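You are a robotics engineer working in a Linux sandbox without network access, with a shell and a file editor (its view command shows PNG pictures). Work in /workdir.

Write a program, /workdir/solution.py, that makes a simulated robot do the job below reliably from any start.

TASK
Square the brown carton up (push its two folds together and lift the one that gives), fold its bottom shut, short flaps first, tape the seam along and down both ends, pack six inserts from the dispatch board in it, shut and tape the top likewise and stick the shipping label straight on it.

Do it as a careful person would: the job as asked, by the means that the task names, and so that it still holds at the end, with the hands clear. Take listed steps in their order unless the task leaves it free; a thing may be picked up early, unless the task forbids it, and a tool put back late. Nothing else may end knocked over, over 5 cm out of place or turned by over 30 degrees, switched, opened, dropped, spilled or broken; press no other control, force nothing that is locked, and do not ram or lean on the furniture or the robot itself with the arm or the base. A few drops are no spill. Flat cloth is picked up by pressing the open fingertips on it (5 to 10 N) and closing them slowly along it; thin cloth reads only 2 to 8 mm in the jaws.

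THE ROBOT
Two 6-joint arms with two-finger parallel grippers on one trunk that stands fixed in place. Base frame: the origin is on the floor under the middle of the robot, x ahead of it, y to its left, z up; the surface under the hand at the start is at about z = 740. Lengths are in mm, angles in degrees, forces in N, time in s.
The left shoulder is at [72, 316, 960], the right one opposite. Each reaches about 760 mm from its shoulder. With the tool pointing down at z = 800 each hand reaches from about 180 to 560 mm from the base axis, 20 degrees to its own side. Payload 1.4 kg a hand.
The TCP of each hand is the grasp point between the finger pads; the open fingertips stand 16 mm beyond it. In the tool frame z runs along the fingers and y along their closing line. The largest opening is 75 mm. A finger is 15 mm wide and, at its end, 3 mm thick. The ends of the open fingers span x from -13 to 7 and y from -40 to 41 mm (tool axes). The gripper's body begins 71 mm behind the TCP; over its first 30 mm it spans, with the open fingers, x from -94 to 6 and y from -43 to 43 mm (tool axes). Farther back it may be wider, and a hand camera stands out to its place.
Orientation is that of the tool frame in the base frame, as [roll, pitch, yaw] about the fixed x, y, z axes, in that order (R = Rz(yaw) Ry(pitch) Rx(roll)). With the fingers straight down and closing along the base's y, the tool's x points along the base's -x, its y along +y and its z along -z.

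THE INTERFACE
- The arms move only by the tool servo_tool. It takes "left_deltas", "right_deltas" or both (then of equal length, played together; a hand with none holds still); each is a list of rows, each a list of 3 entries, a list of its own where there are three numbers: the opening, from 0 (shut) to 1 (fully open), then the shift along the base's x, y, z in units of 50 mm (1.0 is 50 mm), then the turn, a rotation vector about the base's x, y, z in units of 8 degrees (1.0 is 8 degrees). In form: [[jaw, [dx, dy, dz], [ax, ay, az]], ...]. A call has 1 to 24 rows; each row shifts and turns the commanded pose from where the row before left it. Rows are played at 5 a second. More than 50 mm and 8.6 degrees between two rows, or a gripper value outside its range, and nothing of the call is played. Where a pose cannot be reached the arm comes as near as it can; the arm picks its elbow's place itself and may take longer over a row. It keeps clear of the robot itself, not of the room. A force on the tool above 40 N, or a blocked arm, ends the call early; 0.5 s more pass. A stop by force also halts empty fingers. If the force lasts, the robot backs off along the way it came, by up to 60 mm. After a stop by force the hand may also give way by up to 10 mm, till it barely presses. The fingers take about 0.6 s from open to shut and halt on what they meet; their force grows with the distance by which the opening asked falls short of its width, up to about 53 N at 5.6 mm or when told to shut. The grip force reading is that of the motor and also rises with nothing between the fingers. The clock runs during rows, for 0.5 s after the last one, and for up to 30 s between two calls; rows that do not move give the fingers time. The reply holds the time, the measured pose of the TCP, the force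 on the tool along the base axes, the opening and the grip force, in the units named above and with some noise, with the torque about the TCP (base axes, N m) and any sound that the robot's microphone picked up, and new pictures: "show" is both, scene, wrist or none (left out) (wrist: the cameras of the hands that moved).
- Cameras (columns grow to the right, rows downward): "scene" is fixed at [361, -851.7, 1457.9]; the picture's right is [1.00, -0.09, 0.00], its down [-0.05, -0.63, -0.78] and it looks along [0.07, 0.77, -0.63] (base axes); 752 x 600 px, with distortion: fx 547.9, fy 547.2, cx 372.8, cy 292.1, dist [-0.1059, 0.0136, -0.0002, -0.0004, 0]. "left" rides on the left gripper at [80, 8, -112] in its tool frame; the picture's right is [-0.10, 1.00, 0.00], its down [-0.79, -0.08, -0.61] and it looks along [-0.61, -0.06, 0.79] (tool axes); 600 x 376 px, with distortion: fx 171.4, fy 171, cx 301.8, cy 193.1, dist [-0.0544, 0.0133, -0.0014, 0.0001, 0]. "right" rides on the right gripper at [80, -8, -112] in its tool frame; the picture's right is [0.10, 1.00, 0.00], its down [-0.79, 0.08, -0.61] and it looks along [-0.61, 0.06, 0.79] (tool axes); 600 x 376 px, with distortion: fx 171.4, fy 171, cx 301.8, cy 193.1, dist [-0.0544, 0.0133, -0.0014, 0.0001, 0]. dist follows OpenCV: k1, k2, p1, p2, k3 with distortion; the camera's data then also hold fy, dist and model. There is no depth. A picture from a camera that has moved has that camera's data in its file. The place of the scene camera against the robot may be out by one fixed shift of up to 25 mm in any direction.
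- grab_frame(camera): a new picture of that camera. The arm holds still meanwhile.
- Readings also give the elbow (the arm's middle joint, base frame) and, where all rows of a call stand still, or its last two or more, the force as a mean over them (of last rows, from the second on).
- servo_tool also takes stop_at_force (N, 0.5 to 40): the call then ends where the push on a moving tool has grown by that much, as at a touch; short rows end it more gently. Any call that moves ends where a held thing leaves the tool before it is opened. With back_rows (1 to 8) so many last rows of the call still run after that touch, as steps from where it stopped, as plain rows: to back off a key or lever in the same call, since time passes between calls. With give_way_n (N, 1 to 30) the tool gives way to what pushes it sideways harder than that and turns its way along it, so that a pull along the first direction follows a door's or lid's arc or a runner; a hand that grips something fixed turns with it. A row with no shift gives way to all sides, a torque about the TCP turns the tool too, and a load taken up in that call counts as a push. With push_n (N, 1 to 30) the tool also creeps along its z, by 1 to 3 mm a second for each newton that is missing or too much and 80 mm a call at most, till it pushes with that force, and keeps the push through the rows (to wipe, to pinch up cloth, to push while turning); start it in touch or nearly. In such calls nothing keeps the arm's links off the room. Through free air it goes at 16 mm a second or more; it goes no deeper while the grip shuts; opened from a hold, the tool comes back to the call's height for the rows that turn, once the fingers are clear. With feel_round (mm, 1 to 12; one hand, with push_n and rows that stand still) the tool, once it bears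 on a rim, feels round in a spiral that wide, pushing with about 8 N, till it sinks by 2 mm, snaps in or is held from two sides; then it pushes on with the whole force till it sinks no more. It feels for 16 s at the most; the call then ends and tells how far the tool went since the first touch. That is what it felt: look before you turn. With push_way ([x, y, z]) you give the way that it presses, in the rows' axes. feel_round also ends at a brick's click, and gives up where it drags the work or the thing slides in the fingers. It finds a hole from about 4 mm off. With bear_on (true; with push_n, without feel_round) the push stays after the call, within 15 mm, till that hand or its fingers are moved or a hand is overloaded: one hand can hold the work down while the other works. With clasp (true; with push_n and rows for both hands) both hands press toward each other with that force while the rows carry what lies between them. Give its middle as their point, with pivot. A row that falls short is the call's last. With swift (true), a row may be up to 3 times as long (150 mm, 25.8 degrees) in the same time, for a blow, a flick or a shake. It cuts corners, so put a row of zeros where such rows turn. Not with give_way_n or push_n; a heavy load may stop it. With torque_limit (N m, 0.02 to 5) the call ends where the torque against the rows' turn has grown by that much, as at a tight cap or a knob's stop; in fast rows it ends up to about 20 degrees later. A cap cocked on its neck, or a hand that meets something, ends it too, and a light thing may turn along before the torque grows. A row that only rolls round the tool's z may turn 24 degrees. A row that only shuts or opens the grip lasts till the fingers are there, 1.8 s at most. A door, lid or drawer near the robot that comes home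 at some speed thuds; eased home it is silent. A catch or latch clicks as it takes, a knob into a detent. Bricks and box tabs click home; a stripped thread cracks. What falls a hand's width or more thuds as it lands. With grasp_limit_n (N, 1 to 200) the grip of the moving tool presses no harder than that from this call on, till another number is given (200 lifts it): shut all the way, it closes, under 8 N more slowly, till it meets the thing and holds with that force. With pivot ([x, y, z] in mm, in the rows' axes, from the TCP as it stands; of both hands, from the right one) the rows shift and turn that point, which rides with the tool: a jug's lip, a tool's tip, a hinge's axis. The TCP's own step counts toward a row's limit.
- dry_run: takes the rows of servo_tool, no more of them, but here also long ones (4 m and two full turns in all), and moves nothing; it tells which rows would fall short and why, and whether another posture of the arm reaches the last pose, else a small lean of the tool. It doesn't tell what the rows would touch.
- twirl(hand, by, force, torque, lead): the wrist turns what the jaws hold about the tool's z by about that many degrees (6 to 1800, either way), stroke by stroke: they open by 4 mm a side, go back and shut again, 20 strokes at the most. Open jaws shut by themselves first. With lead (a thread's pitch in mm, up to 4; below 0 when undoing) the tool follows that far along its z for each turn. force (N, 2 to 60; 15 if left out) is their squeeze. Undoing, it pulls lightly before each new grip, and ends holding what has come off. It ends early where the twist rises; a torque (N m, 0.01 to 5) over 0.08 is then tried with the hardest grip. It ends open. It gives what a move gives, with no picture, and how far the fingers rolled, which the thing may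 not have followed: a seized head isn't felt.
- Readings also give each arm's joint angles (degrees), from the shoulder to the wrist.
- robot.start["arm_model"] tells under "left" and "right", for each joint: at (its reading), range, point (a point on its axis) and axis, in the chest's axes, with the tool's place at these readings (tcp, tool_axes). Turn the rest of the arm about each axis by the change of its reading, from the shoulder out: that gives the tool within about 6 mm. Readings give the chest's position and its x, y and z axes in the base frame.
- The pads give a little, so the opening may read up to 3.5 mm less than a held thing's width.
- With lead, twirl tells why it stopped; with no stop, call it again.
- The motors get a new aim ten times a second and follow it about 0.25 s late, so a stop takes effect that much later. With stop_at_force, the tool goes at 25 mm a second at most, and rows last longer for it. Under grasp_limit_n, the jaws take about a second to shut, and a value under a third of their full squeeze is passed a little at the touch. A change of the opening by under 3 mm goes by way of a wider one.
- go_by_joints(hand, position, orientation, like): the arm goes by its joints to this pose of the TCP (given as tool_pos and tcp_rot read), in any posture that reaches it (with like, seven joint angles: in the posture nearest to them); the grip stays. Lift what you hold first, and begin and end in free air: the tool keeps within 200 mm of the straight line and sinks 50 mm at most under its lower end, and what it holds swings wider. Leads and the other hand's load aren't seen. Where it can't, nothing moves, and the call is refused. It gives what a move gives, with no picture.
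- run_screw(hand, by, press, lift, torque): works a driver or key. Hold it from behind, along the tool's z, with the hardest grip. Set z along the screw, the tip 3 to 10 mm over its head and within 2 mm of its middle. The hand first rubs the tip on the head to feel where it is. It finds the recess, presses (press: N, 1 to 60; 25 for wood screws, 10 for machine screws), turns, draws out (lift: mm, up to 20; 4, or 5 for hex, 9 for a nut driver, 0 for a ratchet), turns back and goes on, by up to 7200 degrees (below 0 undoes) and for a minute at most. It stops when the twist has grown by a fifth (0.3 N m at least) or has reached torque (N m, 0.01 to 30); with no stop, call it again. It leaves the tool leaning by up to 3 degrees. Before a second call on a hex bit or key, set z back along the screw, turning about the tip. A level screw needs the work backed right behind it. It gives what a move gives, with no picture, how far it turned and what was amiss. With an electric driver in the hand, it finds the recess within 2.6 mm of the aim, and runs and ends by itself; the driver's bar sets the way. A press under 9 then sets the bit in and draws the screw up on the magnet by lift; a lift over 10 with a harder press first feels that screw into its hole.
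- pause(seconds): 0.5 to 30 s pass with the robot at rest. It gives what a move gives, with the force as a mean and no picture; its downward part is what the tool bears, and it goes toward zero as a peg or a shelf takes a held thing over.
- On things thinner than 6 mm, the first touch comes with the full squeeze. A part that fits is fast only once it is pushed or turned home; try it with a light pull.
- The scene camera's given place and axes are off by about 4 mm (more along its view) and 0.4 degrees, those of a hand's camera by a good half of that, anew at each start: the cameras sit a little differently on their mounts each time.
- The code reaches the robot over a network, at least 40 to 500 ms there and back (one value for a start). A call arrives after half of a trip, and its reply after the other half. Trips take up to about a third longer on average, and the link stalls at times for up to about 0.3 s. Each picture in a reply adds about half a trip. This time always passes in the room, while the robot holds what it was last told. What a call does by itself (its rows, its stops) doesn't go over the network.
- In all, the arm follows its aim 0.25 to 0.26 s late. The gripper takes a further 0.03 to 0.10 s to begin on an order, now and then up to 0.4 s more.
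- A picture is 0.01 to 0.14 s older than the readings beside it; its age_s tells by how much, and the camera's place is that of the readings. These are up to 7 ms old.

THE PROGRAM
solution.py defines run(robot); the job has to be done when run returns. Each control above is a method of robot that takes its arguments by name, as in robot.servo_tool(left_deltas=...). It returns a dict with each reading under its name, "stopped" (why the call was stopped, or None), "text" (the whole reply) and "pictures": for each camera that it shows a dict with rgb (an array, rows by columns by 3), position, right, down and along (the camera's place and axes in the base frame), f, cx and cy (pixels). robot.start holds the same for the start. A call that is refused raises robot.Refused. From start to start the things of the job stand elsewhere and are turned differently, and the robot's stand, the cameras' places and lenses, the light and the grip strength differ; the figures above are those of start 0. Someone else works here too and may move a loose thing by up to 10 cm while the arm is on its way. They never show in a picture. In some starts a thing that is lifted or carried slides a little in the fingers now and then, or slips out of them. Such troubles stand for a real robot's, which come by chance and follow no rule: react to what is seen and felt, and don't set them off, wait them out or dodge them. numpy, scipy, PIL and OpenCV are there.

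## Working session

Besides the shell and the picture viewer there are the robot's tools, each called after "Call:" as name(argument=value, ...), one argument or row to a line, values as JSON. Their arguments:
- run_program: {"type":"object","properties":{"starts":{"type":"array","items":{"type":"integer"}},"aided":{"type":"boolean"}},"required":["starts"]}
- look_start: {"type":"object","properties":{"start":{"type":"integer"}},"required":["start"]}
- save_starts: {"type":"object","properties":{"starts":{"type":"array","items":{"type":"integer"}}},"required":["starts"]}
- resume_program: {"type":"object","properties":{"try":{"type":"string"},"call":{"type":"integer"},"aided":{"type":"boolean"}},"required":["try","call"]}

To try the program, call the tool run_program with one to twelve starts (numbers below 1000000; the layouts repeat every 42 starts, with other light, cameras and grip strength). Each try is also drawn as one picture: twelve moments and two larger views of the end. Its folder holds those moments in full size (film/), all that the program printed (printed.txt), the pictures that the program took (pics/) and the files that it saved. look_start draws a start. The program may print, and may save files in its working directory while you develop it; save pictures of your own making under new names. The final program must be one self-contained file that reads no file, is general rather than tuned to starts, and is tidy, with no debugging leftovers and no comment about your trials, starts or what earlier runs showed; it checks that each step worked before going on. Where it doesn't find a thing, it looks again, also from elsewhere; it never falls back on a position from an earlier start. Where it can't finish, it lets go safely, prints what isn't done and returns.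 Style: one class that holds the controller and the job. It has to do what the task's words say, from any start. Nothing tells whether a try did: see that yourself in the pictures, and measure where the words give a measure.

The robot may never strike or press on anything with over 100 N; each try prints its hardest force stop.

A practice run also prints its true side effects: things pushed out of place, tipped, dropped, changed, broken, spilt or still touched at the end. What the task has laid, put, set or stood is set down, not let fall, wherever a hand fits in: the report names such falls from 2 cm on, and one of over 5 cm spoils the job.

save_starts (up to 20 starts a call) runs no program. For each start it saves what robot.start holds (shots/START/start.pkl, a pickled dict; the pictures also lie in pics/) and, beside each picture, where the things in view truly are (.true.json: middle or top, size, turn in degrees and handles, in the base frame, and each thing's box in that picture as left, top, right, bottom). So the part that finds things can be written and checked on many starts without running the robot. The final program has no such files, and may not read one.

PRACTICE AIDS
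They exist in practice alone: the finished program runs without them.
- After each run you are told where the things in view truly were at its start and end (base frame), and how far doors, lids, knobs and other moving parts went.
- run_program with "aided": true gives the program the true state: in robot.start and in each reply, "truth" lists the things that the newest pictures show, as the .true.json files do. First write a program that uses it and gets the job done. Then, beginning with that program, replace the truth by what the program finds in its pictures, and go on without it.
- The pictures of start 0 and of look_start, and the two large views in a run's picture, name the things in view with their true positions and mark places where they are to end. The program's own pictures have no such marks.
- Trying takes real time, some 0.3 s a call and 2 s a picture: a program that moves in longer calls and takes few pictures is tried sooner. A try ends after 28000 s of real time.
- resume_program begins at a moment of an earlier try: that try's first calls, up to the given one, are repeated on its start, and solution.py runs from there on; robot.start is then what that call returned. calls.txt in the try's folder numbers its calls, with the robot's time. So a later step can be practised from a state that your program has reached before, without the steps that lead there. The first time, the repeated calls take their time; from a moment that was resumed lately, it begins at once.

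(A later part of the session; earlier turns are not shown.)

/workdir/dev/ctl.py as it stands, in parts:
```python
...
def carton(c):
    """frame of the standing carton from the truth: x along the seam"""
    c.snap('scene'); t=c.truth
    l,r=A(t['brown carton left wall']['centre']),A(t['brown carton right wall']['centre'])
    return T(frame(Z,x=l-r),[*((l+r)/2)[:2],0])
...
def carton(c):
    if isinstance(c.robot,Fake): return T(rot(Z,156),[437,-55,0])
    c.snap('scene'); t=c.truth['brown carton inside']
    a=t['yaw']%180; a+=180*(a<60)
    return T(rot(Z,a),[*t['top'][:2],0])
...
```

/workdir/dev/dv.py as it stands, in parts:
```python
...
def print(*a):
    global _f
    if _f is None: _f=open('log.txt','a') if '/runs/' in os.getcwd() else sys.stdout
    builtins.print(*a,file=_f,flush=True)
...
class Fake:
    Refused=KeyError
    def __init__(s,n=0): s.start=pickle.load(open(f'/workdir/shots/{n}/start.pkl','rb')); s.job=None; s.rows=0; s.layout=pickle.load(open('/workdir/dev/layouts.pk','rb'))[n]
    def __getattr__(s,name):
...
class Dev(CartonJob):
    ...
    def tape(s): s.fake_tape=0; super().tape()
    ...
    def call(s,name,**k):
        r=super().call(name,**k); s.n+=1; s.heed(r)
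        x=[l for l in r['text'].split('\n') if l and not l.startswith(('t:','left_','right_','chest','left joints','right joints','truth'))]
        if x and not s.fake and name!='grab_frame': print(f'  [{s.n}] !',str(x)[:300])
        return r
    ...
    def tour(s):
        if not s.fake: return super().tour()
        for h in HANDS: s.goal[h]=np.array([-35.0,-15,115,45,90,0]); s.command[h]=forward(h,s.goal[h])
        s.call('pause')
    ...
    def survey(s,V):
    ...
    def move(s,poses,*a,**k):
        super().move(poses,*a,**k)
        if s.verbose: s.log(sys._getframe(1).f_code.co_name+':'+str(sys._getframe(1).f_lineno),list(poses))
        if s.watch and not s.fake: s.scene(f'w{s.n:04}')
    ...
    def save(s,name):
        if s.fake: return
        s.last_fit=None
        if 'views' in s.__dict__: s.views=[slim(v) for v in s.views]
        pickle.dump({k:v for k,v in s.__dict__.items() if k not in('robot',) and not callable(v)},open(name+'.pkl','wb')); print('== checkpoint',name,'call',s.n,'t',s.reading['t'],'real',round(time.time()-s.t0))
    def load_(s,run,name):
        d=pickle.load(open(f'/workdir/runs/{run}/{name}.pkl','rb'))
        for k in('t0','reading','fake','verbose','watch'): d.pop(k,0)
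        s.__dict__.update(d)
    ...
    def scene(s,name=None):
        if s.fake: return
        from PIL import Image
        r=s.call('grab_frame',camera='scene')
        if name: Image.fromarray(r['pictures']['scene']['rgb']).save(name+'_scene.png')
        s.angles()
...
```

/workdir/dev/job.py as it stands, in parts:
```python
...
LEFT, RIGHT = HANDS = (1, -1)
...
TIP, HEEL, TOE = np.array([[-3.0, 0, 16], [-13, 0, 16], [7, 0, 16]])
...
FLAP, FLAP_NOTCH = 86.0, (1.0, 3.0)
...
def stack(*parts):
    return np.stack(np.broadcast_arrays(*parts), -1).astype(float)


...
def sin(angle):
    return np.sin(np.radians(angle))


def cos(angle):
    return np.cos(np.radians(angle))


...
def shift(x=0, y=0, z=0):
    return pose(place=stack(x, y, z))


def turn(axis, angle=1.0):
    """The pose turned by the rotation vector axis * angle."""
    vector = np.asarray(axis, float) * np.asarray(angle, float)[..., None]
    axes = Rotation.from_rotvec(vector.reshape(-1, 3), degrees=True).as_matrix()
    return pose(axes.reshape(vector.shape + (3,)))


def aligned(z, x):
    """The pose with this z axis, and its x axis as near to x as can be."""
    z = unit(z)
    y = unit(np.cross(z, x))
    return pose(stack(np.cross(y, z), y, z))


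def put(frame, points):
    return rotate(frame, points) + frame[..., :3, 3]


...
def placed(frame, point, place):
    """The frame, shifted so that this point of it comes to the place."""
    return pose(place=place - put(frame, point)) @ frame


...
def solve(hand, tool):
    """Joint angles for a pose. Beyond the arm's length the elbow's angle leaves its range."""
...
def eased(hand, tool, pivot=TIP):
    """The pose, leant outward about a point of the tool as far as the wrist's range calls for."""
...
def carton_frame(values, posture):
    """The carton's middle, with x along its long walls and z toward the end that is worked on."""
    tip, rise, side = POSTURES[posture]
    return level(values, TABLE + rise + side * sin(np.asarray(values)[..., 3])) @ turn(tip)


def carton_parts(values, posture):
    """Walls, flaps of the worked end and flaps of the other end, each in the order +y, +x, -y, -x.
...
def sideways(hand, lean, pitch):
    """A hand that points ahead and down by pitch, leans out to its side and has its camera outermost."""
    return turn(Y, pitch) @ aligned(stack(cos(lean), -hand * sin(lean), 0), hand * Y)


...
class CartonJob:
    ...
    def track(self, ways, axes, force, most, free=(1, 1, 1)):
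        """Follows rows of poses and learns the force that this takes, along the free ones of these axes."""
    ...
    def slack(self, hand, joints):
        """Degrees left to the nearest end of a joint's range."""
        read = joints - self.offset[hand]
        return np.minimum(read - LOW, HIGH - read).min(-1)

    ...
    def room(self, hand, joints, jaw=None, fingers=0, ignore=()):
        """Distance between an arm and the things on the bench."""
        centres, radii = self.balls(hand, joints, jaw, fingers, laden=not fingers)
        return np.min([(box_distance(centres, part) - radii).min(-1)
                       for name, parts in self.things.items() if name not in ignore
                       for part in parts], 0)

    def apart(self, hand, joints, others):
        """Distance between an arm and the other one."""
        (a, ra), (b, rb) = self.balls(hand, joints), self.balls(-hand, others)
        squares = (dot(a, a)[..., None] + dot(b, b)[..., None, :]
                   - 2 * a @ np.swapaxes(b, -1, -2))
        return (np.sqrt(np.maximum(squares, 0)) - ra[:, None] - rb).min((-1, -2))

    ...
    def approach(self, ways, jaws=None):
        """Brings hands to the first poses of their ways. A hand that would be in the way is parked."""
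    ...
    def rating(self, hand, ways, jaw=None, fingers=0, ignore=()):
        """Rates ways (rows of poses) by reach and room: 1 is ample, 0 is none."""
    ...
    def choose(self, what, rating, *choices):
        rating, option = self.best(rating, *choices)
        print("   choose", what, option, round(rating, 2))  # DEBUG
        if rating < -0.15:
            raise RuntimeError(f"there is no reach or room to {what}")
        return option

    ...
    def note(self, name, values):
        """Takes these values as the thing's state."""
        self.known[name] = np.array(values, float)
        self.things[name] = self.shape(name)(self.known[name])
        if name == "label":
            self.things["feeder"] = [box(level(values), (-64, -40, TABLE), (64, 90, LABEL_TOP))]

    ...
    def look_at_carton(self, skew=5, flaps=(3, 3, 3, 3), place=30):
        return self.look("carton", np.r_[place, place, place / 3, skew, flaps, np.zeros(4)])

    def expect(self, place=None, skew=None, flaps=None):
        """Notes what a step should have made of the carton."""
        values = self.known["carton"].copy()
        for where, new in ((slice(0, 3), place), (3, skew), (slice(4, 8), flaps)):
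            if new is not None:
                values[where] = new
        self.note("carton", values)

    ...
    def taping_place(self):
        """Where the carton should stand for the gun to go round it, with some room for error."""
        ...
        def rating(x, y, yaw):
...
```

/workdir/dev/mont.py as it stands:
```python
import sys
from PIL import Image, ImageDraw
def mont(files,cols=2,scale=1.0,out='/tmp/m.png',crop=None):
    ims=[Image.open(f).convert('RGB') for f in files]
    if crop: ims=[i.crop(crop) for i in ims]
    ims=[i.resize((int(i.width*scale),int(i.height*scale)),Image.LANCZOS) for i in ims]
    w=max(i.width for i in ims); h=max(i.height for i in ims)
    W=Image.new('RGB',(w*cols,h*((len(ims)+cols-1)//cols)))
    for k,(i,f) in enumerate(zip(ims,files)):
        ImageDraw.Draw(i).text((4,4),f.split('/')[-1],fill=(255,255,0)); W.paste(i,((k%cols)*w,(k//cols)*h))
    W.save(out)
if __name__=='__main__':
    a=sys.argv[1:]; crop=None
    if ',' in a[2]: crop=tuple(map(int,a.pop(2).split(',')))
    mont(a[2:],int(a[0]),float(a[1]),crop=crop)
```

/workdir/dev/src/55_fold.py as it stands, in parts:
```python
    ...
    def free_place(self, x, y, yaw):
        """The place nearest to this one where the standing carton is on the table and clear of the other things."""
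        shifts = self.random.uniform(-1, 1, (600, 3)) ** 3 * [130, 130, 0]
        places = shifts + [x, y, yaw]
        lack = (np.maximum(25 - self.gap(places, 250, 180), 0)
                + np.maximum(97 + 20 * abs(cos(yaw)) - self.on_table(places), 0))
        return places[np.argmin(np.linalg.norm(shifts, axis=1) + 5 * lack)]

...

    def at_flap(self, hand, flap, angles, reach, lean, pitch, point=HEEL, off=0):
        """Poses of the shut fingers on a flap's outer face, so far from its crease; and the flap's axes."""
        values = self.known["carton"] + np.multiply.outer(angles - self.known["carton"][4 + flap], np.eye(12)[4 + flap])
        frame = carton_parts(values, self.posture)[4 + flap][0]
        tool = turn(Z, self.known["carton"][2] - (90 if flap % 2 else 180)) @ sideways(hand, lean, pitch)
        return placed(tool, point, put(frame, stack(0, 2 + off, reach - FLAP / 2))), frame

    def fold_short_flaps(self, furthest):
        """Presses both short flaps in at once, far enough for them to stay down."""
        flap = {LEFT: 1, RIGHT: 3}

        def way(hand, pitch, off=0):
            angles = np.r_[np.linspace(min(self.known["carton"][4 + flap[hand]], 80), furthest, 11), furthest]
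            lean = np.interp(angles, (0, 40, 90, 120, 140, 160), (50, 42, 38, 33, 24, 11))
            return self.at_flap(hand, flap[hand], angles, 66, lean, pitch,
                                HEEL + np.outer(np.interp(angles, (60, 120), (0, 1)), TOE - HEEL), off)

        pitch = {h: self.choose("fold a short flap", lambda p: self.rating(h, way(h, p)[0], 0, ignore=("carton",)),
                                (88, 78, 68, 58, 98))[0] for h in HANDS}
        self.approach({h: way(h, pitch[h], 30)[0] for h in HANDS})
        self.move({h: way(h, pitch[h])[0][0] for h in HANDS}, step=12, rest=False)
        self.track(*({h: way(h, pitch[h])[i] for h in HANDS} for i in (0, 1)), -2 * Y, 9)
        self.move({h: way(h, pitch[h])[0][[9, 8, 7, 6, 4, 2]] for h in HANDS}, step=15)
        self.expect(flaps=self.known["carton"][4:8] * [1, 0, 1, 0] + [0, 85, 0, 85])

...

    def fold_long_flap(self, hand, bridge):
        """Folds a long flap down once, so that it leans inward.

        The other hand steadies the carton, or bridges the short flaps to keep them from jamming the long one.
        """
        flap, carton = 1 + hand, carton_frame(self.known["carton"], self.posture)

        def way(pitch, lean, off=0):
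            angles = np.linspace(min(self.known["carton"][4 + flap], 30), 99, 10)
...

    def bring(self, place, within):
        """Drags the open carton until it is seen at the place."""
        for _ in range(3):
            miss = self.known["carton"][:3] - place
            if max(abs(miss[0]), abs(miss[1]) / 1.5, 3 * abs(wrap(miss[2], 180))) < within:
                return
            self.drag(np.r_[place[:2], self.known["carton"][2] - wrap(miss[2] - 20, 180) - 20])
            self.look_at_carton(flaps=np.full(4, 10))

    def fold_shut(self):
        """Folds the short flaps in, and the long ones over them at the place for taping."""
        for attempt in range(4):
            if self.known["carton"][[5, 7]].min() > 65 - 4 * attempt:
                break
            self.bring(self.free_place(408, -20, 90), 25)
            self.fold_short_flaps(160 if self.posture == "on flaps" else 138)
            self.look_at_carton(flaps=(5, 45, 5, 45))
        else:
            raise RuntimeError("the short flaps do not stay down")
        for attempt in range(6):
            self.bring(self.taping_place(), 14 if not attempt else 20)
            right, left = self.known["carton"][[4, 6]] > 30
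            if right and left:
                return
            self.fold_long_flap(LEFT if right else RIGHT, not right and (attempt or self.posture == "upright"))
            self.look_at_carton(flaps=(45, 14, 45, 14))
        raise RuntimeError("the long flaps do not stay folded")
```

```bash
cd /workdir; python3 - <<'E'
import sys; sys.path.insert(0,'/workdir/dev')
from dv import *
c=Dev(Fake(21)); c.tour(); c.survey(None); c.posture='upright'
for P in((475,-30,145),(475,-90,145),(445,-60,135),(408,-20,90),(430,-30,110),(430,-40,125)):
    c.note('carton',np.r_[P,90,0,75,0,75,np.full(4,90)]); carton=carton_frame(c.known['carton'],'upright')
    for up in(0,60):
        tool=carton@shift(0,-22,40+up); T=placed(tool@aligned((-cos(43),0,-sin(43)),Z),HEEL,put(tool,-58*X)); q=solve(LEFT,T)
        builtins.print(P,up,q.round(),c.slack(LEFT,q).round(),c.room(LEFT,q,0,0,('carton',)).round(),T[:3,3],T[:3,2])
E
```

```text
(475, -30, 145) 0 [  36.   41.  105.  -14.   91. -179.] -62.0 82.0 [532.8 -43.6 853.4] [ 0.6 -0.4 -0.7]
(475, -30, 145) 60 [  36.   34.  103.   -3.   91. -179.] -62.0 91.0 [532.8 -43.6 913.4] [ 0.6 -0.4 -0.7]
(475, -90, 145) 0 [  42.   48.   93.   -8.   95. -175.] -58.0 74.0 [ 532.8 -103.6  853.4] [ 0.6 -0.4 -0.7]
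(475, -90, 145) 60 [  42.   41.   90.    2.   95. -175.] -58.0 83.0 [ 532.8 -103.6  913.4] [ 0.6 -0.4 -0.7]
(445, -60, 135) 0 [ 40.  41. 106. -14.  86. 176.] -59.0 82.0 [499.6 -83.5 853.4] [ 0.5 -0.5 -0.7]
(445, -60, 135) 60 [ 40.  33. 103.  -3.  86. 176.] -59.0 91.0 [499.6 -83.5 913.4] [ 0.5 -0.5 -0.7]
(408, -20, 90) 0 [ 31.  42. 100.   9.  51. 132.] -15.0 81.0 [430.  -75.2 853.4] [-0.  -0.7 -0.7]
(408, -20, 90) 60 [ 31.  35.  96.  20.  51. 132.] -15.0 89.0 [430.  -75.2 913.4] [-0.  -0.7 -0.7]
(430, -30, 110) 0 [ 33.  41. 106.  -7.  64. 153.] -36.0 83.0 [469.5 -74.3 853.4] [ 0.3 -0.7 -0.7]
(430, -30, 110) 60 [ 33.  33. 102.   4.  64. 153.] -36.0 92.0 [469.5 -74.3 913.4] [ 0.3 -0.7 -0.7]
(430, -40, 125) 0 [ 37.  39. 110. -15.  77. 167.] -50.0 85.0 [479.7 -72.6 853.4] [ 0.4 -0.6 -0.7]
(430, -40, 125) 60 [ 37.  30. 107.  -3.  77. 167.] -50.0 94.0 [479.7 -72.6 913.4] [ 0.4 -0.6 -0.7]
```

```bash
cd /workdir; python3 - <<'E'
import sys; sys.path.insert(0,'/workdir/dev')
from dv import *
c=Dev(Fake(21)); c.tour(); c.survey(None); c.posture='upright'
for P in((475,-30,145),(445,-60,135),(408,-20,90),(408,-40,100),(408,-40,110),(430,-40,110),(408,-40,120),(430,-60,125),(408,-80,100)):
    c.note('carton',np.r_[P,90,0,75,0,75,np.full(4,90)]); carton=carton_frame(c.known['carton'],'upright'); o=''
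    for up in(0,60):
        tool=carton@shift(0,0,40+up); T=placed(tool@aligned((cos(43),0,-sin(43)),Z),HEEL,put(tool,58*X)); q=solve(RIGHT,T)
        o+=f' | {q.round()} {c.slack(RIGHT,q):.0f} {c.room(RIGHT,q,0,0,("carton",)):.0f}'
    builtins.print(P,o)
E
grep -n "creep\|pause" -r dev/src | head; ls dev; ls dev/*.md 2>/dev/null
```

```text
(475, -30, 145)  | [ 23.  86.   0. 110.  51.  48.] -23 27 | [ 23.  80.  -2. 116.  51.  48.] -29 35
(445, -60, 135)  | [21. 70. 46. 89. 48. 57.] -2 50 | [21. 67. 38. 99. 48. 57.] -12 53
(408, -20, 90)  | [ 28.  36. 111.   7.  50. 128.] -11 88 | [ 28.  28. 107.  18.  50. 128.] -11 96
(408, -40, 100)  | [ 24.  39. 104.  22.  45. 111.] 6 85 | [ 24.  32. 100.  33.  45. 111.] 6 93
(408, -40, 110)  | [24. 44. 94. 38. 43. 96.] 21 80 | [24. 37. 90. 48. 43. 96.] 21 87
(430, -40, 110)  | [23. 48. 86. 43. 43. 94.] 23 76 | [23. 42. 82. 53. 43. 94.] 23 82
(408, -40, 120)  | [24. 50. 83. 54. 43. 81.] 33 73 | [24. 44. 79. 64. 43. 81.] 23 80
(430, -60, 125)  | [21. 57. 70. 68. 45. 70.] 19 65 | [21. 52. 65. 78. 45. 70.] 9 71
(408, -80, 100)  | [ 19.  37. 106.  27.  44. 103.] 14 87 | [ 19.  30. 102.  38.  44. 103.] 14 94
dev/src/50_square.py:150:        self.call("pause", seconds=4)
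__pycache__
all.py
ba1.py
ba2.py
ba3.py
ba4.py
ba5.py
body.py
build
conv.py
ctl.py
dv.py
fake
fastik.py
geo.py
id1.py
id2.py
job.py
kin.py
lay.py
lay2.py
layouts.pk
lg
mklay.py
mont.py
seelook.py
src
survey0.pk
survey1.pk
survey2.pk
survey3.pk
survey4.pk
survey5.pk
survey6.pk
t_cal.py
t_cal2.py
t_cal3.py
t_fit.py
t_leaf.py
t_mos.py
t_sur.py
views.pk
vis.py
```

```bash
cd /workdir; python3 - <<'E'
p='dev/src/55_fold.py'; s=open(p).read()
a=s.index('    def fold_long_flap'); b=s.index('    def bring')
s=s[:a]+'''    def fold_long_flap(self, hand):
        """Folds the long flap on a hand's side down once, so that it leans inward. The other hand steadies the carton."""
        flap = 1 + hand
        angles = np.linspace(min(self.known["carton"][4 + flap], 30), 99, 9)

        def way(h, pitch, lean, off=0):
            if h == hand:
                return self.at_flap(flap, angles, 64, sideways(h, lean - angles / 13, pitch), off=off)
            return self.at_flap(2 - flap, 0 * angles, -18, sideways(h, lean, pitch), off=off)

        grip = {h: self.choose("fold a long flap", lambda *o: self.rating(h, way(h, *o)[0], 0, ignore=("carton",)),
                               (58, 45, 70, 32, 82), (55, 45, 35)) for h in HANDS}
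        self.approach({h: way(h, *grip[h], 25)[0] for h in (hand, -hand)})
        self.move({h: way(h, *grip[h])[0][0] for h in HANDS}, step=10, rest=False)
        self.track(*({h: way(h, *grip[h])[i] for h in HANDS} for i in (0, 1)), -1.5 * Y, 7)
        self.move({h: way(h, *grip[h], 22)[0][[7, 5, 2]] for h in HANDS}, step=18)
        self.expect(flaps=np.where(np.arange(4) == flap, 45, self.known["carton"][4:8]))

    def fold_over_short_flaps(self):
        """The right hand lies across both short flaps, which would jam a long one, and the left starts the near one."""
        carton, angles = carton_frame(self.known["carton"], self.posture), np.linspace(self.known["carton"][4], 99, 10)

        def way(pitch, lean, off=0):
            return self.at_flap(0, angles, 70, turn(Z, 90) @ sideways(LEFT, lean, pitch), TIP, off, 55)

        poses, axes = way(*(grip := self.choose("fold a long flap", lambda *o: self.rating(
            LEFT, way(*o)[0], 0, ignore=("carton",)), (60, 72, 48), (30, 40, 20))))
        bridge = eased(RIGHT, placed(carton @ aligned((cos(43), 0, -sin(43)), Z), HEEL,
                                     put(carton, stack((0, 58, 58), -20, (160, 90, 41)))))
        self.approach({RIGHT: bridge, LEFT: way(*grip, 25)[0]})
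        self.move({RIGHT: bridge[1:]}, {RIGHT: np.outer((0, -1.5), Z)}, step=12)
        self.move({LEFT: poses[0]}, step=10, rest=False)
        self.track({LEFT: poses[:5]}, {LEFT: axes}, -1.5 * Y, 4)
        self.move({RIGHT: bridge[1::-1]}, step=15)
        self.track({LEFT: poses[5:]}, {LEFT: axes[5:]}, -2 * Y, 7)
        self.move({LEFT: way(*grip, 22)[0][[8, 5, 3]]}, step=18)
        self.expect(flaps=(45, 86, self.known["carton"][6], 86))

'''+s[b:]
a=s.index('    def at_flap'); b=s.index('    def fold_short_flaps')
s=s[:a]+'''    def at_flap(self, flap, angles, reach, tool, point=HEEL, off=0, along=0):
        """Poses of the shut fingers on a flap's outer face, so far from its crease; and the flap's axes.

        The tool's turn is given as if the flap's crease ran along x.
        """
        values = self.known["carton"] + np.multiply.outer(angles - self.known["carton"][4 + flap], np.eye(12)[4 + flap])
        frame = carton_parts(values, self.posture)[4 + flap][0]
        tool = turn(Z, self.known["carton"][2] - (90 if flap % 2 else 180)) @ tool
        return placed(tool, point, put(frame, stack(along, 2 + off, reach - FLAP / 2))), frame

'''+s[b:]
s=s.replace('''self.at_flap(hand, flap[hand], angles, 66, lean, pitch,
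''','''self.at_flap(flap[hand], angles, 66, sideways(hand, lean, pitch),
''')
a=s.index('        for attempt in range(6):\n            self.bring(self.taping_place()')
s=s[:a]+'''        for attempt in range(6):
            right, left = self.known["carton"][[4, 6]] > 30
            if not (right or left) and (attempt or self.posture == "upright"):
                self.bring(self.free_place(415, -40, 113), 16)
                self.fold_over_short_flaps()
            else:
                self.bring(self.taping_place(), 16)
                if right and left:
                    return
                self.fold_long_flap(LEFT if right else RIGHT)
            self.look_at_carton(flaps=(45, 14, 45, 14))
        raise RuntimeError("the long flaps do not stay folded")
'''
open(p,'w').write(s)
E
cat > solution.py <<'E'
import sys; sys.path.insert(0,'/workdir/dev')
from dv import *
@guarded
def run(c):
    c.load_('051_start21','packed')
    t=c.track
    def tr(*a,**k):
        t(*a,**k); c.scene(); c.call('pause',seconds=25); c.scene(); c.track=t
    c.track=tr
    c.fold_short_flaps(138); c.scene(); c.look_at_carton(flaps=(5,45,5,45))
    f=c.fold_over_short_flaps
    def g():
        c.save(f'before'); c.verbose=c.watch=True; f(); c.verbose=c.watch=False
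    c.fold_over_short_flaps=g
    c.fold_shut(); c.scene('d'); c.save('folded')
    c.tape(); c.scene('e'); c.save('top')
E
bash dev/fake 21 2>&1 | grep -E 'choose|Error|line' | cut -c1-150
```

```text
   choose fold a short flap [88.] 1.05
   choose fold a short flap [88.] 1.04
   choose drag 1 [  0.   0.  20. 180.] 1.04
   choose fold a long flap [60. 30.] 1.06
   choose tape the carton [475. -30. 145.] 1.04
   choose drag 1 [  2. -35. -38.   0.] 1.06
   choose fold a long flap [32. 35.] 0.85
   choose fold a long flap [58. 55.] 1.03
   choose tape the carton [475. -30. 145.] 1.04
   choose take the tape gun [20.  0.] 1.06
   choose take the tape gun [ 10. 180.] 1.03
   choose hold the flap [10. 46. 25.] 1.02
```

Call:
resume_program(
  try="051_start21",
  call=642,
  aided=true,
)

```text
start 21: the program ran to its end; ended at 1667 s after 236 calls; force stops 1, the hardest at 40 N; side effects: none; picture: runs/052_start21/film.png
truly, at the start (base frame, mm): insert middle [332.0, 259.0, 765.0], turned 91.0 degrees; brown carton inside top [428.0, 14.0, 828.0], turned -116.0 degrees; insert middle [532.0, 349.0, 765.0], turned 90.0 degrees; insert middle [433.0, 263.0, 765.0], turned 92.0 degrees; insert middle [535.0, 267.0, 765.0], turned 93.0 degrees; insert middle [328.0, 341.0, 765.0], turned 93.0 degrees; insert middle [430.0, 345.0, 765.0], turned 94.0 degrees; shipping label middle [495.0, -529.0, 823.0], turned -91.0 degrees; brown carton back bottom flap middle [308.0, -117.0, 752.0], turned to 0.0 degrees (shut 90.0, open 0.0); brown carton front bottom flap middle [383.0, 36.0, 742.0], turned to 0.0 degrees (shut 90.0, open 0.0); brown carton right bottom flap middle [296.0, -150.0, 745.0], turned to -0.0 degrees (shut 90.0, open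 0.0); brown carton left bottom flap middle [402.0, 65.0, 749.0], turned to 0.0 degrees (shut 90.0, open 0.0); brown carton back wall middle [393.0, -158.0, 752.0], turned to 178.0 degrees (shut 90.0, open 0.0); dispatch board middle [436.0, 304.0, 744.0], turned 92.0 degrees; brown carton right wall middle [377.0, -190.0, 745.0], turned to 2.0 degrees (shut 90.0, open 0.0); brown carton left wall middle [483.0, 26.0, 749.0], turned to 2.0 degrees (shut 90.0, open 0.0)
truly, at the end (base frame, mm): brown carton middle [573.0, -14.0, 792.0], turned -81.0 degrees; insert middle [445.0, 42.0, 764.0], turned -173.0 degrees; insert middle [509.0, 51.0, 764.0], turned -173.0 degrees; insert middle [536.0, -101.0, 764.0], turned 9.0 degrees; insert middle [471.0, -108.0, 764.0], turned 8.0 degrees; insert middle [513.0, -25.0, 762.0], turned 11.0 degrees; insert middle [462.0, -35.0, 777.0], turned 8.0 degrees; shipping label middle [496.0, -529.0, 823.0], turned -91.0 degrees; brown carton back top flap middle [411.0, -46.0, 885.0], turned to 11.5 degrees (shut 90.0, open 0.0); brown carton back wall middle [402.0, -48.0, 792.0], turned to 92.2 degrees (shut 90.0, open 0.0); brown carton left top flap middle [476.0, 48.0, 847.0], turned to 79.6 degrees (shut 90.0, open 0.0); brown carton left wall middle [468.0, 89.0, 792.0], turned to 87.8 degrees (shut 90.0, open 0.0); brown carton back bottom flap middle [445.0, -41.0, 742.0], turned to 90.0 degrees (shut 90.0, open 0.0); brown carton left bottom flap middle [476.0, 47.0, 745.0], turned to 89.7 degrees (shut 90.0, open 0.0); brown carton front top flap middle [573.0, -14.0, 886.0], turned to -0.7 degrees (shut 90.0, open 0.0); brown carton right top flap middle [498.0, -109.0, 841.0], turned to 87.8 degrees (shut 90.0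, open 0.0)
truly, parts that move: brown carton back bottom flap turns from 90 (shut) to 0 (open) degrees: 0 at the start, 0 to 90.3 on the way, 90 at the end; brown carton front bottom flap turns from 90 (shut) to 0 (open) degrees: 0 at the start, 0 to 90.1 on the way, 90 at the end; brown carton right bottom flap turns from 90 (shut) to 0 (open) degrees: -0 at the start, -0 to 90.5 on the way, 89.7 at the end; brown carton left bottom flap turns from 90 (shut) to 0 (open) degrees: 0 at the start, 0 to 90.1 on the way, 89.7 at the end; brown carton back wall turns from 90 (shut) to 0 (open) degrees: 178 at the start, 92.1 to 178 on the way, 92.2 at the end; brown carton right wall turns from 90 (shut) to 0 (open) degrees: 2 at the start, 2 to 87.9 on the way, 87.9 at the end; brown carton left wall turns from 90 (shut) to 0 (open) degrees: 2 at the start, 2 to 87.9 on the way, 87.8 at the end; brown carton front top flap turns from 90 (shut) to 0 (open) degrees: 0.8 at the start, -3 to 0.8 on the way, -0.7 at the end
```

```bash
cd /workdir; bash dev/lg 260 | sed 's/ bW=92//g; s/ [lr]W=88//g; s/ tilt 90//g; s/ [lrfb]B=90//g' | head -40; cd runs/052_start21; python3 ../../dev/mont.py 3 1.4 200,60,580,360 $(ls w*_scene.png | head -9)
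```

```text
# 052_start21
 choose fold a short flap [88] 1.05
 choose fold a short flap [88] 1.04 = [408.5 -27.9 792 89.7] lT=131 rT=131 = [408.5 -27.9 792 89.7] lT=131 rT=131 = [408.5 -27.9 792 89.7] lT=80 rT=80 rW=
 look carton [409.7 -30.2 89.4 92 0.8 79.9 -0 80.9 90 90 90 90] 0.51 = [408.5 -27.9 792 89.7] lT=80 rT=80
 choose drag 1 [0 0 20 180] 1.04
 look carton [412 -40.9 108.7 91.3 1.7 75.2 -0.7 79.5 90 90 90 90] 0.47 = [412.4 -41.2 792 109.5] lT=80 rT=80
== checkpoint before call 687 t 1371.7 real 195
 choose fold a long flap [60 30] 1.06
[693] fold_over_short_flaps:1239 t=1396 | r p[413.3 28.2 851.6] e[-3.2 -1.3 -10.3] o0 = [412.4 -40.7 792 -68.5] lT=82 rT=94
 [695] ! ['the right forearm leant on something, up to 5 N']
[695] fold_over_short_flaps:1240 t=1398 | l p[309 -16.4 908.1] e[3.5 -2.1 5.9] o0 = [412.4 -40.7 792 -68.5] lT=82 rT=94
 [697] ! ['the right forearm leant on something, up to 5 N']
[697] track:464 t=1400 | l p[309.9 -16.6 907.7] e[2.7 -1.9 6.4] o0 = [412.4 -40.7 792 -68.5] lT=82 rT=94
 [699] ! ['the right forearm leant on something, up to 4 N']
[699] track:464 t=1402 | l p[317.1 -13.8 905.1] e[7.9 -0.4 7.7] o0 = [412.4 -40.7 792 -68.5] bT=8 lT=82 rT=94
[701] track:464 t=1404 | l p[324.2 -11 902.2] e[12.8 0.9 6.9] o0 = [412.4 -40.7 792 -68.5] bT=15 lT=82 rT=94
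[703] track:464 t=1406 | l p[345 -2.1 893.7] e[3.2 -4.3 9.3] o0 = [431 -27.7 792 -77.2] bT=10 lT=83 rT=96
[705] track:464 t=1408 | l p[349.7 -1.5 890.5] e[8.3 -1.6 4.5] o0 = [431 -27.7 792 -77.2] bT=15 lT=83 rT=96
[707] fold_over_short_flaps:1242 t=1412 | r p[429.3 -28.8 949.7] e[-0.6 0.8 10.6] o0 = [440 -26 792 96.5] bT=10 lT=80 rT=88
[709] track:464 t=1414 | l p[352.6 0.5 871.6] e[13.6 -0.8 13.5] o0 = [440.5 -25.5 792 -81.1] bT=8 lT=80 rT=88
[711] track:464 t=1416 | l p[361.9 6.5 863.6] e[10.7 -4.6 10.1] o0 = [449 -24.2 792 -85.1] bT=7 lT=80 rT=88
[713] track:464 t=1418 | l p[369 8.1 852.8] e[7.8 -4.8 8.4] o0 = [455.4 -23.6 792 -87.4] bT=6 lT=80 rT=88
[715] track:464 t=1420 | l p[370.7 7.5 840] e[8 -3.6 8.2] o0 = [458.4 -23.5 792 -88.1] bT=5 lT=80 rT=88
[717] track:464 t=1422 | l p[371.8 6.8 827.1] e[6.5 -3 8] o0 = [459.4 -23.4 792 -88.7] bT=5 lT=80 rT=88
[719] fold_over_short_flaps:1244 t=1425 | l p[330.7 -12.5 909.2] e[0.2 0.3 6.2] o0 = [459.4 -23.4 792 89.2] bT=5 lT=80 rT=88
 look carton [442 -22 98.8 86.3 22.3 81.4 -24.2 89.1 90 90 90 90] 0.26
 look wide carton [461.8 -26 89.2 90.9 5.2 78.9 1.8 97.4 90 90 90 90] 0.43 = [459.4 -23.4 792 89.2] bT=5 lT=80 rT=88
 choose drag 1 [0 35 20 180] 1.02
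 look carton [418.4 -41.9 109.7 93.2 6.2 79.4 -0.9 88.7 90 90 90 90] 0.45 = [417.4 -39.6 792 110.5] bT=4 lT=80 rT=86
== checkpoint before call 741 t 1459.7 real 367
 choose fold a long flap [60 30] 1.06
[747] fold_over_short_flaps:1239 t=1482 | r p[419.4 27.2 852.9] e[-4.1 -1.3 -11.6] o0 = [417.4 -40.1 792 -67.6] bT=4 fT=-2 lT=80 rT=93
 [749] ! ['the right forearm leant on something, up to 4 N']
[749] fold_over_short_flaps:1240 t=1484 | l p[320.9 -22.2 909.6] e[3.9 0.1 4.3] o0 = [417.4 -40.1 792 -67.6] bT=5 fT=-2 lT=80 rT=93
 [751] ! ['the right forearm leant on something, up to 4 N']
[751] track:464 t=1486 | l p[321.6 -21.7 908.5] e[3.2 -0.4 5.3] o0 = [417.4 -40.1 792 -67.6] bT=6 fT=-2 lT=81 rT=93
 [753] ! ['the right forearm leant on something, up to 4 N']
[753] track:464 t=1488 | l p[329 -18.3 907.2] e[7.6 0.4 4.5] o0 = [417.4 -40.1 792 -67.6] bT=12 fT=-2 lT=81 rT=93
[755] track:464 t=1490 | l p[336.6 -16.7 903.2] e[11 2.8 4.2] o0 = [423.2 -34.9 792 -70.3] bT=15 lT=81 rT=94
[757] track:464 t=1492 | l p[349.1 -8.2 889] e[8.8 -2.1 12.1] o0 = [436.4 -23.1 792 -76.8] bT=11 lT=82 rT=95
```

View /tmp/m.png

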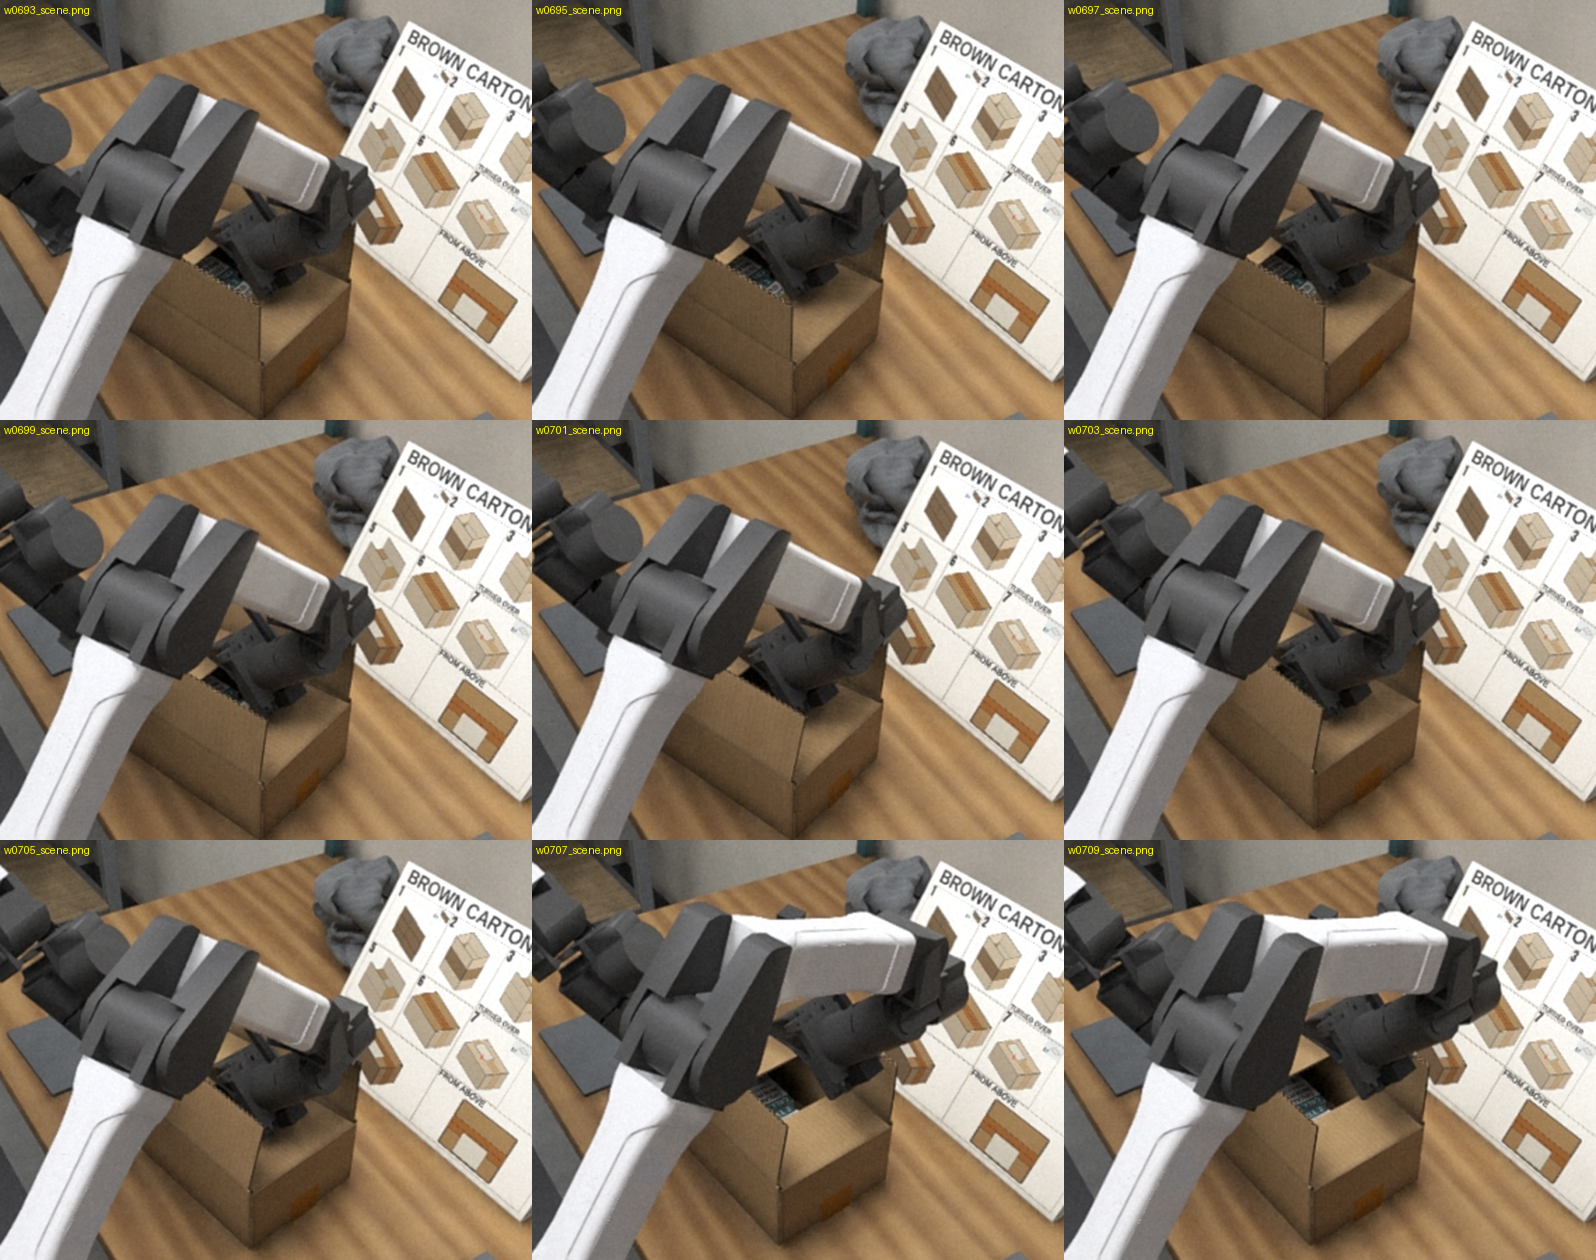

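```bash
cd /workdir; cat > solution.py <<'E'
import sys; sys.path.insert(0,'/workdir/dev')
from dv import *
@guarded
def run(c):
    c.load_('051_start21','packed')
    t=c.track
    for hold in (0,0,0,30,60,120):
        def tr(*a,**k):
            t(*a,**k)
            for _ in range(hold//30): c.call('pause',seconds=30)
        c.track=tr; print('hold',hold)
        c.fold_short_flaps(138); c.scene(); c.call('pause',seconds=15); c.scene(); c.expect(flaps=(0,76,0,76)); c.save(f'hold{c.n}')
E
```

```text
(no output)
```

Call:
resume_program(
  try="051_start21",
  call=642,
  aided=true,
)

```text
start 21: the program ran to its end; ended at 1738 s after 131 calls; force stops 0; side effects: pk carton left top is still touched; pk carton right top is still touched; picture: runs/053_start21/film.png
truly, at the start (base frame, mm): insert middle [332.0, 259.0, 765.0], turned 91.0 degrees; brown carton inside top [428.0, 14.0, 828.0], turned -116.0 degrees; insert middle [532.0, 349.0, 765.0], turned 90.0 degrees; insert middle [433.0, 263.0, 765.0], turned 92.0 degrees; insert middle [535.0, 267.0, 765.0], turned 93.0 degrees; insert middle [328.0, 341.0, 765.0], turned 93.0 degrees; insert middle [430.0, 345.0, 765.0], turned 94.0 degrees; shipping label middle [495.0, -529.0, 823.0], turned -91.0 degrees; brown carton back bottom flap middle [308.0, -117.0, 752.0], turned to 0.0 degrees (shut 90.0, open 0.0); brown carton front bottom flap middle [383.0, 36.0, 742.0], turned to 0.0 degrees (shut 90.0, open 0.0); brown carton right bottom flap middle [296.0, -150.0, 745.0], turned to -0.0 degrees (shut 90.0, open 0.0); brown carton left bottom flap middle [402.0, 65.0, 749.0], turned to 0.0 degrees (shut 90.0, open 0.0); brown carton back wall middle [393.0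, -158.0, 752.0], turned to 178.0 degrees (shut 90.0, open 0.0); dispatch board middle [436.0, 304.0, 744.0], turned 92.0 degrees; brown carton right wall middle [377.0, -190.0, 745.0], turned to 2.0 degrees (shut 90.0, open 0.0); brown carton left wall middle [483.0, 26.0, 749.0], turned to 2.0 degrees (shut 90.0, open 0.0)
truly, at the end (base frame, mm): brown carton middle [510.0, -37.0, 792.0], turned -92.0 degrees; insert middle [397.0, 43.0, 764.0], turned 176.0 degrees; brown carton inside top [424.0, -34.0, 748.0], turned -92.0 degrees; insert middle [461.0, 39.0, 764.0], turned 176.0 degrees; insert middle [458.0, -115.0, 764.0], turned -2.0 degrees; insert middle [393.0, -110.0, 764.0], turned -3.0 degrees; insert middle [451.0, -37.0, 762.0], turned 0.0 degrees; insert middle [398.0, -35.0, 777.0], turned -3.0 degrees; shipping label middle [496.0, -529.0, 823.0], turned -91.0 degrees; brown carton right top flap middle [419.0, -116.0, 840.0], turned to 89.3 degrees (shut 90.0, open 0.0); brown carton left top flap middle [428.0, 41.0, 839.0], turned to 90.4 degrees (shut 90.0, open 0.0); brown carton right wall middle [419.0, -159.0, 792.0], turned to 87.8 degrees (shut 90.0, open 0.0); brown carton left wall middle [427.0, 85.0, 792.0], turned to 87.8 degrees (shut 90.0, open 0.0); brown carton front top flap middle [510.0, -37.0, 886.0], turned to 0.2 degrees (shut 90.0, open 0.0); brown carton right bottom flap middle [419.0, -116.0, 745.0], turned to 89.7 degrees (shut 90.0, open 0.0); brown carton left bottom flap middle [428.0, 41.0, 745.0], turned to 89.7 degrees (shut 90.0, open 0.0)
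truly, parts that move: brown carton back bottom flap turns from 90 (shut) to 0 (open) degrees: 0 at the start, 0 to 90 on the way, 90 at the end; brown carton front bottom flap turns from 90 (shut) to 0 (open) degrees: 0 at the start, 0 to 90 on the way, 90 at the end; brown carton right bottom flap turns from 90 (shut) to 0 (open) degrees: -0 at the start, -0 to 89.7 on the way, 89.7 at the end; brown carton left bottom flap turns from 90 (shut) to 0 (open) degrees: 0 at the start, 0 to 89.7 on the way, 89.7 at the end; brown carton back wall turns from 90 (shut) to 0 (open) degrees: 178 at the start, 92.2 to 178 on the way, 92.2 at the end; brown carton right wall turns from 90 (shut) to 0 (open) degrees: 2 at the start, 2 to 87.8 on the way, 87.8 at the end; brown carton left wall turns from 90 (shut) to 0 (open) degrees: 2 at the start, 2 to 87.8 on the way, 87.8 at the end; brown carton back top flap turns from 90 (shut) to 0 (open) degrees: 1.3 at the start, 0.2 to 1.3 on the way, 0.2 at the end
```

```bash
cd /workdir; J=0 bash dev/lg 260 | grep -v choose| sed 's/ bW=92//g; s/ [lr]W=88//g; s/ tilt 90//g; s/ [lrfb]B=90//g; s/true \[[^]]*\]//' | tr '\n' ' '
```

```text
# 053_start21 hold 0   lT=75 rT=73   lT=75 rT=73 == checkpoint hold663 call 663 t 1320.5 real 80 hold 0  true None lT=92 rT=92  true None lT=92 rT=91 == checkpoint hold683 call 683 t 1359.6 real 156 hold 0  true None lT=87 rT=88  true None lT=87 rT=88 == checkpoint hold705 call 705 t 1402.2 real 240 hold 30  true None lT=90 rT=89  true None lT=90 rT=89 == checkpoint hold725 call 725 t 1471.2 real 368 hold 60  true None lT=88 rT=93  true None lT=88 rT=92 == checkpoint hold749 call 749 t 1575.0 real 571 hold 120  true None lT=91 rT=90  true None lT=90 rT=89 == checkpoint hold773 call 773 t 1737.7 real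 888 
```

```bash
cd /workdir; python3 - <<'E'
p='dev/src/55_fold.py'; s=open(p).read()
s=s.replace('''np.linspace(min(self.known["carton"][4 + flap[hand]], 80), furthest, 11)''','''np.linspace(min(self.known["carton"][4 + flap[hand]], 50), furthest, 11)''')
s=s.replace('''self.move({h: way(h, pitch[h])[0][[9, 8, 7, 6, 4, 2]] for h in HANDS}, step=15)''','''self.move({h: way(h, pitch[h])[0][[9, 8, 7, 6, 4, 2, 1]] for h in HANDS}, step=15)''')
open(p,'w').write(s)
E
bash dev/build; cat > solution.py <<'E'
import sys; sys.path.insert(0,'/workdir/dev')
from dv import *
@guarded
def run(c):
    c.load_('053_start21','hold663')
    t=c.track
    for hold in (0,0,30,60,120):
        def tr(*a,**k):
            t(*a,**k)
            for _ in range(hold//30): c.call('pause',seconds=30)
        c.track=tr; print('hold',hold)
        c.fold_short_flaps(138); c.scene(); c.call('pause',seconds=15); c.scene(); c.expect(flaps=(0,76,0,76)); c.save(f'hold{c.n}')
E
```

```text
(no output)
```

Call:
resume_program(
  try="053_start21",
  call=663,
  aided=true,
)

```text
start 21: the program ran to its end; ended at 1742 s after 109 calls; force stops 0; side effects: none; picture: runs/054_start21/film.png
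truly, at the start (base frame, mm): insert middle [332.0, 259.0, 765.0], turned 91.0 degrees; brown carton inside top [428.0, 14.0, 828.0], turned -116.0 degrees; insert middle [532.0, 349.0, 765.0], turned 90.0 degrees; insert middle [433.0, 263.0, 765.0], turned 92.0 degrees; insert middle [535.0, 267.0, 765.0], turned 93.0 degrees; insert middle [328.0, 341.0, 765.0], turned 93.0 degrees; insert middle [430.0, 345.0, 765.0], turned 94.0 degrees; shipping label middle [495.0, -529.0, 823.0], turned -91.0 degrees; brown carton back bottom flap middle [308.0, -117.0, 752.0], turned to 0.0 degrees (shut 90.0, open 0.0); brown carton front bottom flap middle [383.0, 36.0, 742.0], turned to 0.0 degrees (shut 90.0, open 0.0); brown carton right bottom flap middle [296.0, -150.0, 745.0], turned to -0.0 degrees (shut 90.0, open 0.0); brown carton left bottom flap middle [402.0, 65.0, 749.0], turned to 0.0 degrees (shut 90.0, open 0.0); brown carton back wall middle [393.0, -158.0, 752.0], turned to 178.0 degrees (shut 90.0, open 0.0); dispatch board middle [436.0, 304.0, 744.0], turned 92.0 degrees; brown carton right wall middle [377.0, -190.0, 745.0], turned to 2.0 degrees (shut 90.0, open 0.0); brown carton left wall middle [483.0, 26.0, 749.0], turned to 2.0 degrees (shut 90.0, open 0.0)
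truly, at the end (base frame, mm): brown carton middle [510.0, -37.0, 792.0], turned -92.0 degrees; insert middle [397.0, 43.0, 764.0], turned 176.0 degrees; brown carton inside top [424.0, -34.0, 748.0], turned -92.0 degrees; insert middle [461.0, 39.0, 764.0], turned 176.0 degrees; insert middle [458.0, -115.0, 764.0], turned -2.0 degrees; insert middle [393.0, -109.0, 764.0], turned -3.0 degrees; insert middle [451.0, -37.0, 762.0], turned 0.0 degrees; insert middle [398.0, -35.0, 777.0], turned -3.0 degrees; shipping label middle [496.0, -529.0, 823.0], turned -91.0 degrees; brown carton left top flap middle [428.0, 42.0, 847.0], turned to 79.7 degrees (shut 90.0, open 0.0); brown carton right top flap middle [419.0, -116.0, 847.0], turned to 79.7 degrees (shut 90.0, open 0.0); brown carton right wall middle [419.0, -159.0, 792.0], turned to 87.8 degrees (shut 90.0, open 0.0); brown carton left wall middle [428.0, 85.0, 792.0], turned to 87.8 degrees (shut 90.0, open 0.0); brown carton front top flap middle [510.0, -37.0, 886.0], turned to 0.3 degrees (shut 90.0, open 0.0); brown carton back top flap middle [337.0, -37.0, 886.0], turned to 0.3 degrees (shut 90.0, open 0.0); brown carton left bottom flap middle [428.0, 42.0, 745.0], turned to 89.7 degrees (shut 90.0, open 0.0)
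truly, parts that move: brown carton back bottom flap turns from 90 (shut) to 0 (open) degrees: 0 at the start, 0 to 90 on the way, 90 at the end; brown carton front bottom flap turns from 90 (shut) to 0 (open) degrees: 0 at the start, 0 to 90 on the way, 90 at the end; brown carton right bottom flap turns from 90 (shut) to 0 (open) degrees: -0 at the start, -0 to 89.7 on the way, 89.7 at the end; brown carton left bottom flap turns from 90 (shut) to 0 (open) degrees: 0 at the start, 0 to 89.7 on the way, 89.7 at the end; brown carton back wall turns from 90 (shut) to 0 (open) degrees: 178 at the start, 92.2 to 178 on the way, 92.2 at the end; brown carton right wall turns from 90 (shut) to 0 (open) degrees: 2 at the start, 2 to 87.8 on the way, 87.8 at the end; brown carton left wall turns from 90 (shut) to 0 (open) degrees: 2 at the start, 2 to 87.8 on the way, 87.8 at the end; brown carton back top flap turns from 90 (shut) to 0 (open) degrees: 1.3 at the start, 0.3 to 1.3 on the way, 0.3 at the end
```

```bash
cd /workdir; J=0 bash dev/lg 260 | grep -v choose| sed 's/ bW=92//g; s/ [lr]W=88//g; s/ tilt 90//g; s/ [lrfb]B=90//g; s/true \[[^]]*\]//' | tr '\n' ' '
```

```text
# 054_start21 hold 0   lT=77 rT=77   lT=77 rT=77 == checkpoint hold683 call 683 t 1360.9 real 66 hold 0   lT=79 rT=79   lT=79 rT=79 == checkpoint hold704 call 704 t 1402.5 real 134 hold 30   lT=80 rT=80   lT=80 rT=80 == checkpoint hold725 call 725 t 1473.9 real 262 hold 60   lT=80 rT=80   lT=80 rT=80 == checkpoint hold748 call 748 t 1577.8 real 456 hold 120   lT=80 rT=80   lT=80 rT=80 == checkpoint hold772 call 772 t 1741.2 real 774 
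```

```bash
cd /workdir; python3 - <<'E'
import sys; sys.path.insert(0,'/workdir/dev')
from dv import *
c=Dev(Fake(21)); c.tour(); c.survey(None); c.posture='upright'; c.jaw={1:0,-1:0}
for P in((415,-40,113),(415,-40,104)):
    c.note('carton',np.r_[P,90,0,75,0,75,np.full(4,90)]); carton=carton_frame(c.known['carton'],'upright')
    B=eased(RIGHT,placed(carton@aligned((cos(50),0,-sin(50)),Z),HEEL,put(carton,stack((0,58,58),-20,(160,90,41))))); qb=solve(RIGHT,B)
    builtins.print(P,c.slack(RIGHT,qb),c.room(RIGHT,qb,0,0,('carton',)))
    for along in(55,85):
      for lean in(30,42,55):
        o=f'{along} {lean}'
        for pitch in(48,60,72,84):
            W=c.at_flap(0,np.linspace(0,99,10),70,turn(Z,90)@sideways(LEFT,lean,pitch),TIP,0,along)[0]; q=solve(LEFT,W)
            o+=f' | {c.rating(LEFT,W[None],0,ignore=("carton",))[0]:.1f} {c.apart(LEFT,q[:5,None],qb).min():.0f} {c.apart(LEFT,q[5:],qb[0]).min():.0f}'
        builtins.print(o)
E
```

```text
(415, -40, 113) [11. 24. 24.] [82.7 79.4 74.6]
55 30 | 1.1 45 82 | 1.1 44 59 | 1.1 29 36 | 1.1 7 17
55 42 | 1.0 46 91 | 1.1 45 72 | 1.1 35 54 | 1.1 12 40
55 55 | 1.0 45 94 | 1.0 45 88 | 1.0 44 75 | 1.0 25 65
85 30 | 1.1 56 95 | 1.1 55 75 | 1.1 37 57 | 1.1 14 43
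85 42 | 1.0 55 109 | 1.0 55 93 | 1.0 48 79 | 1.1 29 68
85 55 | 1.0 54 111 | 1.0 54 109 | 1.0 54 101 | 1.0 49 91
(415, -40, 104) [20.  12.7 12.7] [89.1 84.9 79.8]
55 30 | 1.1 45 82 | 1.1 44 59 | 1.1 29 37 | 1.1 7 17
55 42 | 1.0 46 91 | 1.0 45 73 | 1.1 35 54 | 1.1 12 40
55 55 | 1.0 45 94 | 1.0 45 89 | 1.0 44 76 | 1.1 25 65
85 30 | 1.0 56 95 | 1.1 55 75 | 1.1 37 57 | 1.1 14 44
85 42 | 1.0 55 109 | 1.0 55 93 | 1.1 48 79 | 1.1 29 69
85 55 | 1.0 54 111 | 1.0 54 109 | 1.0 54 101 | 1.0 49 91
```

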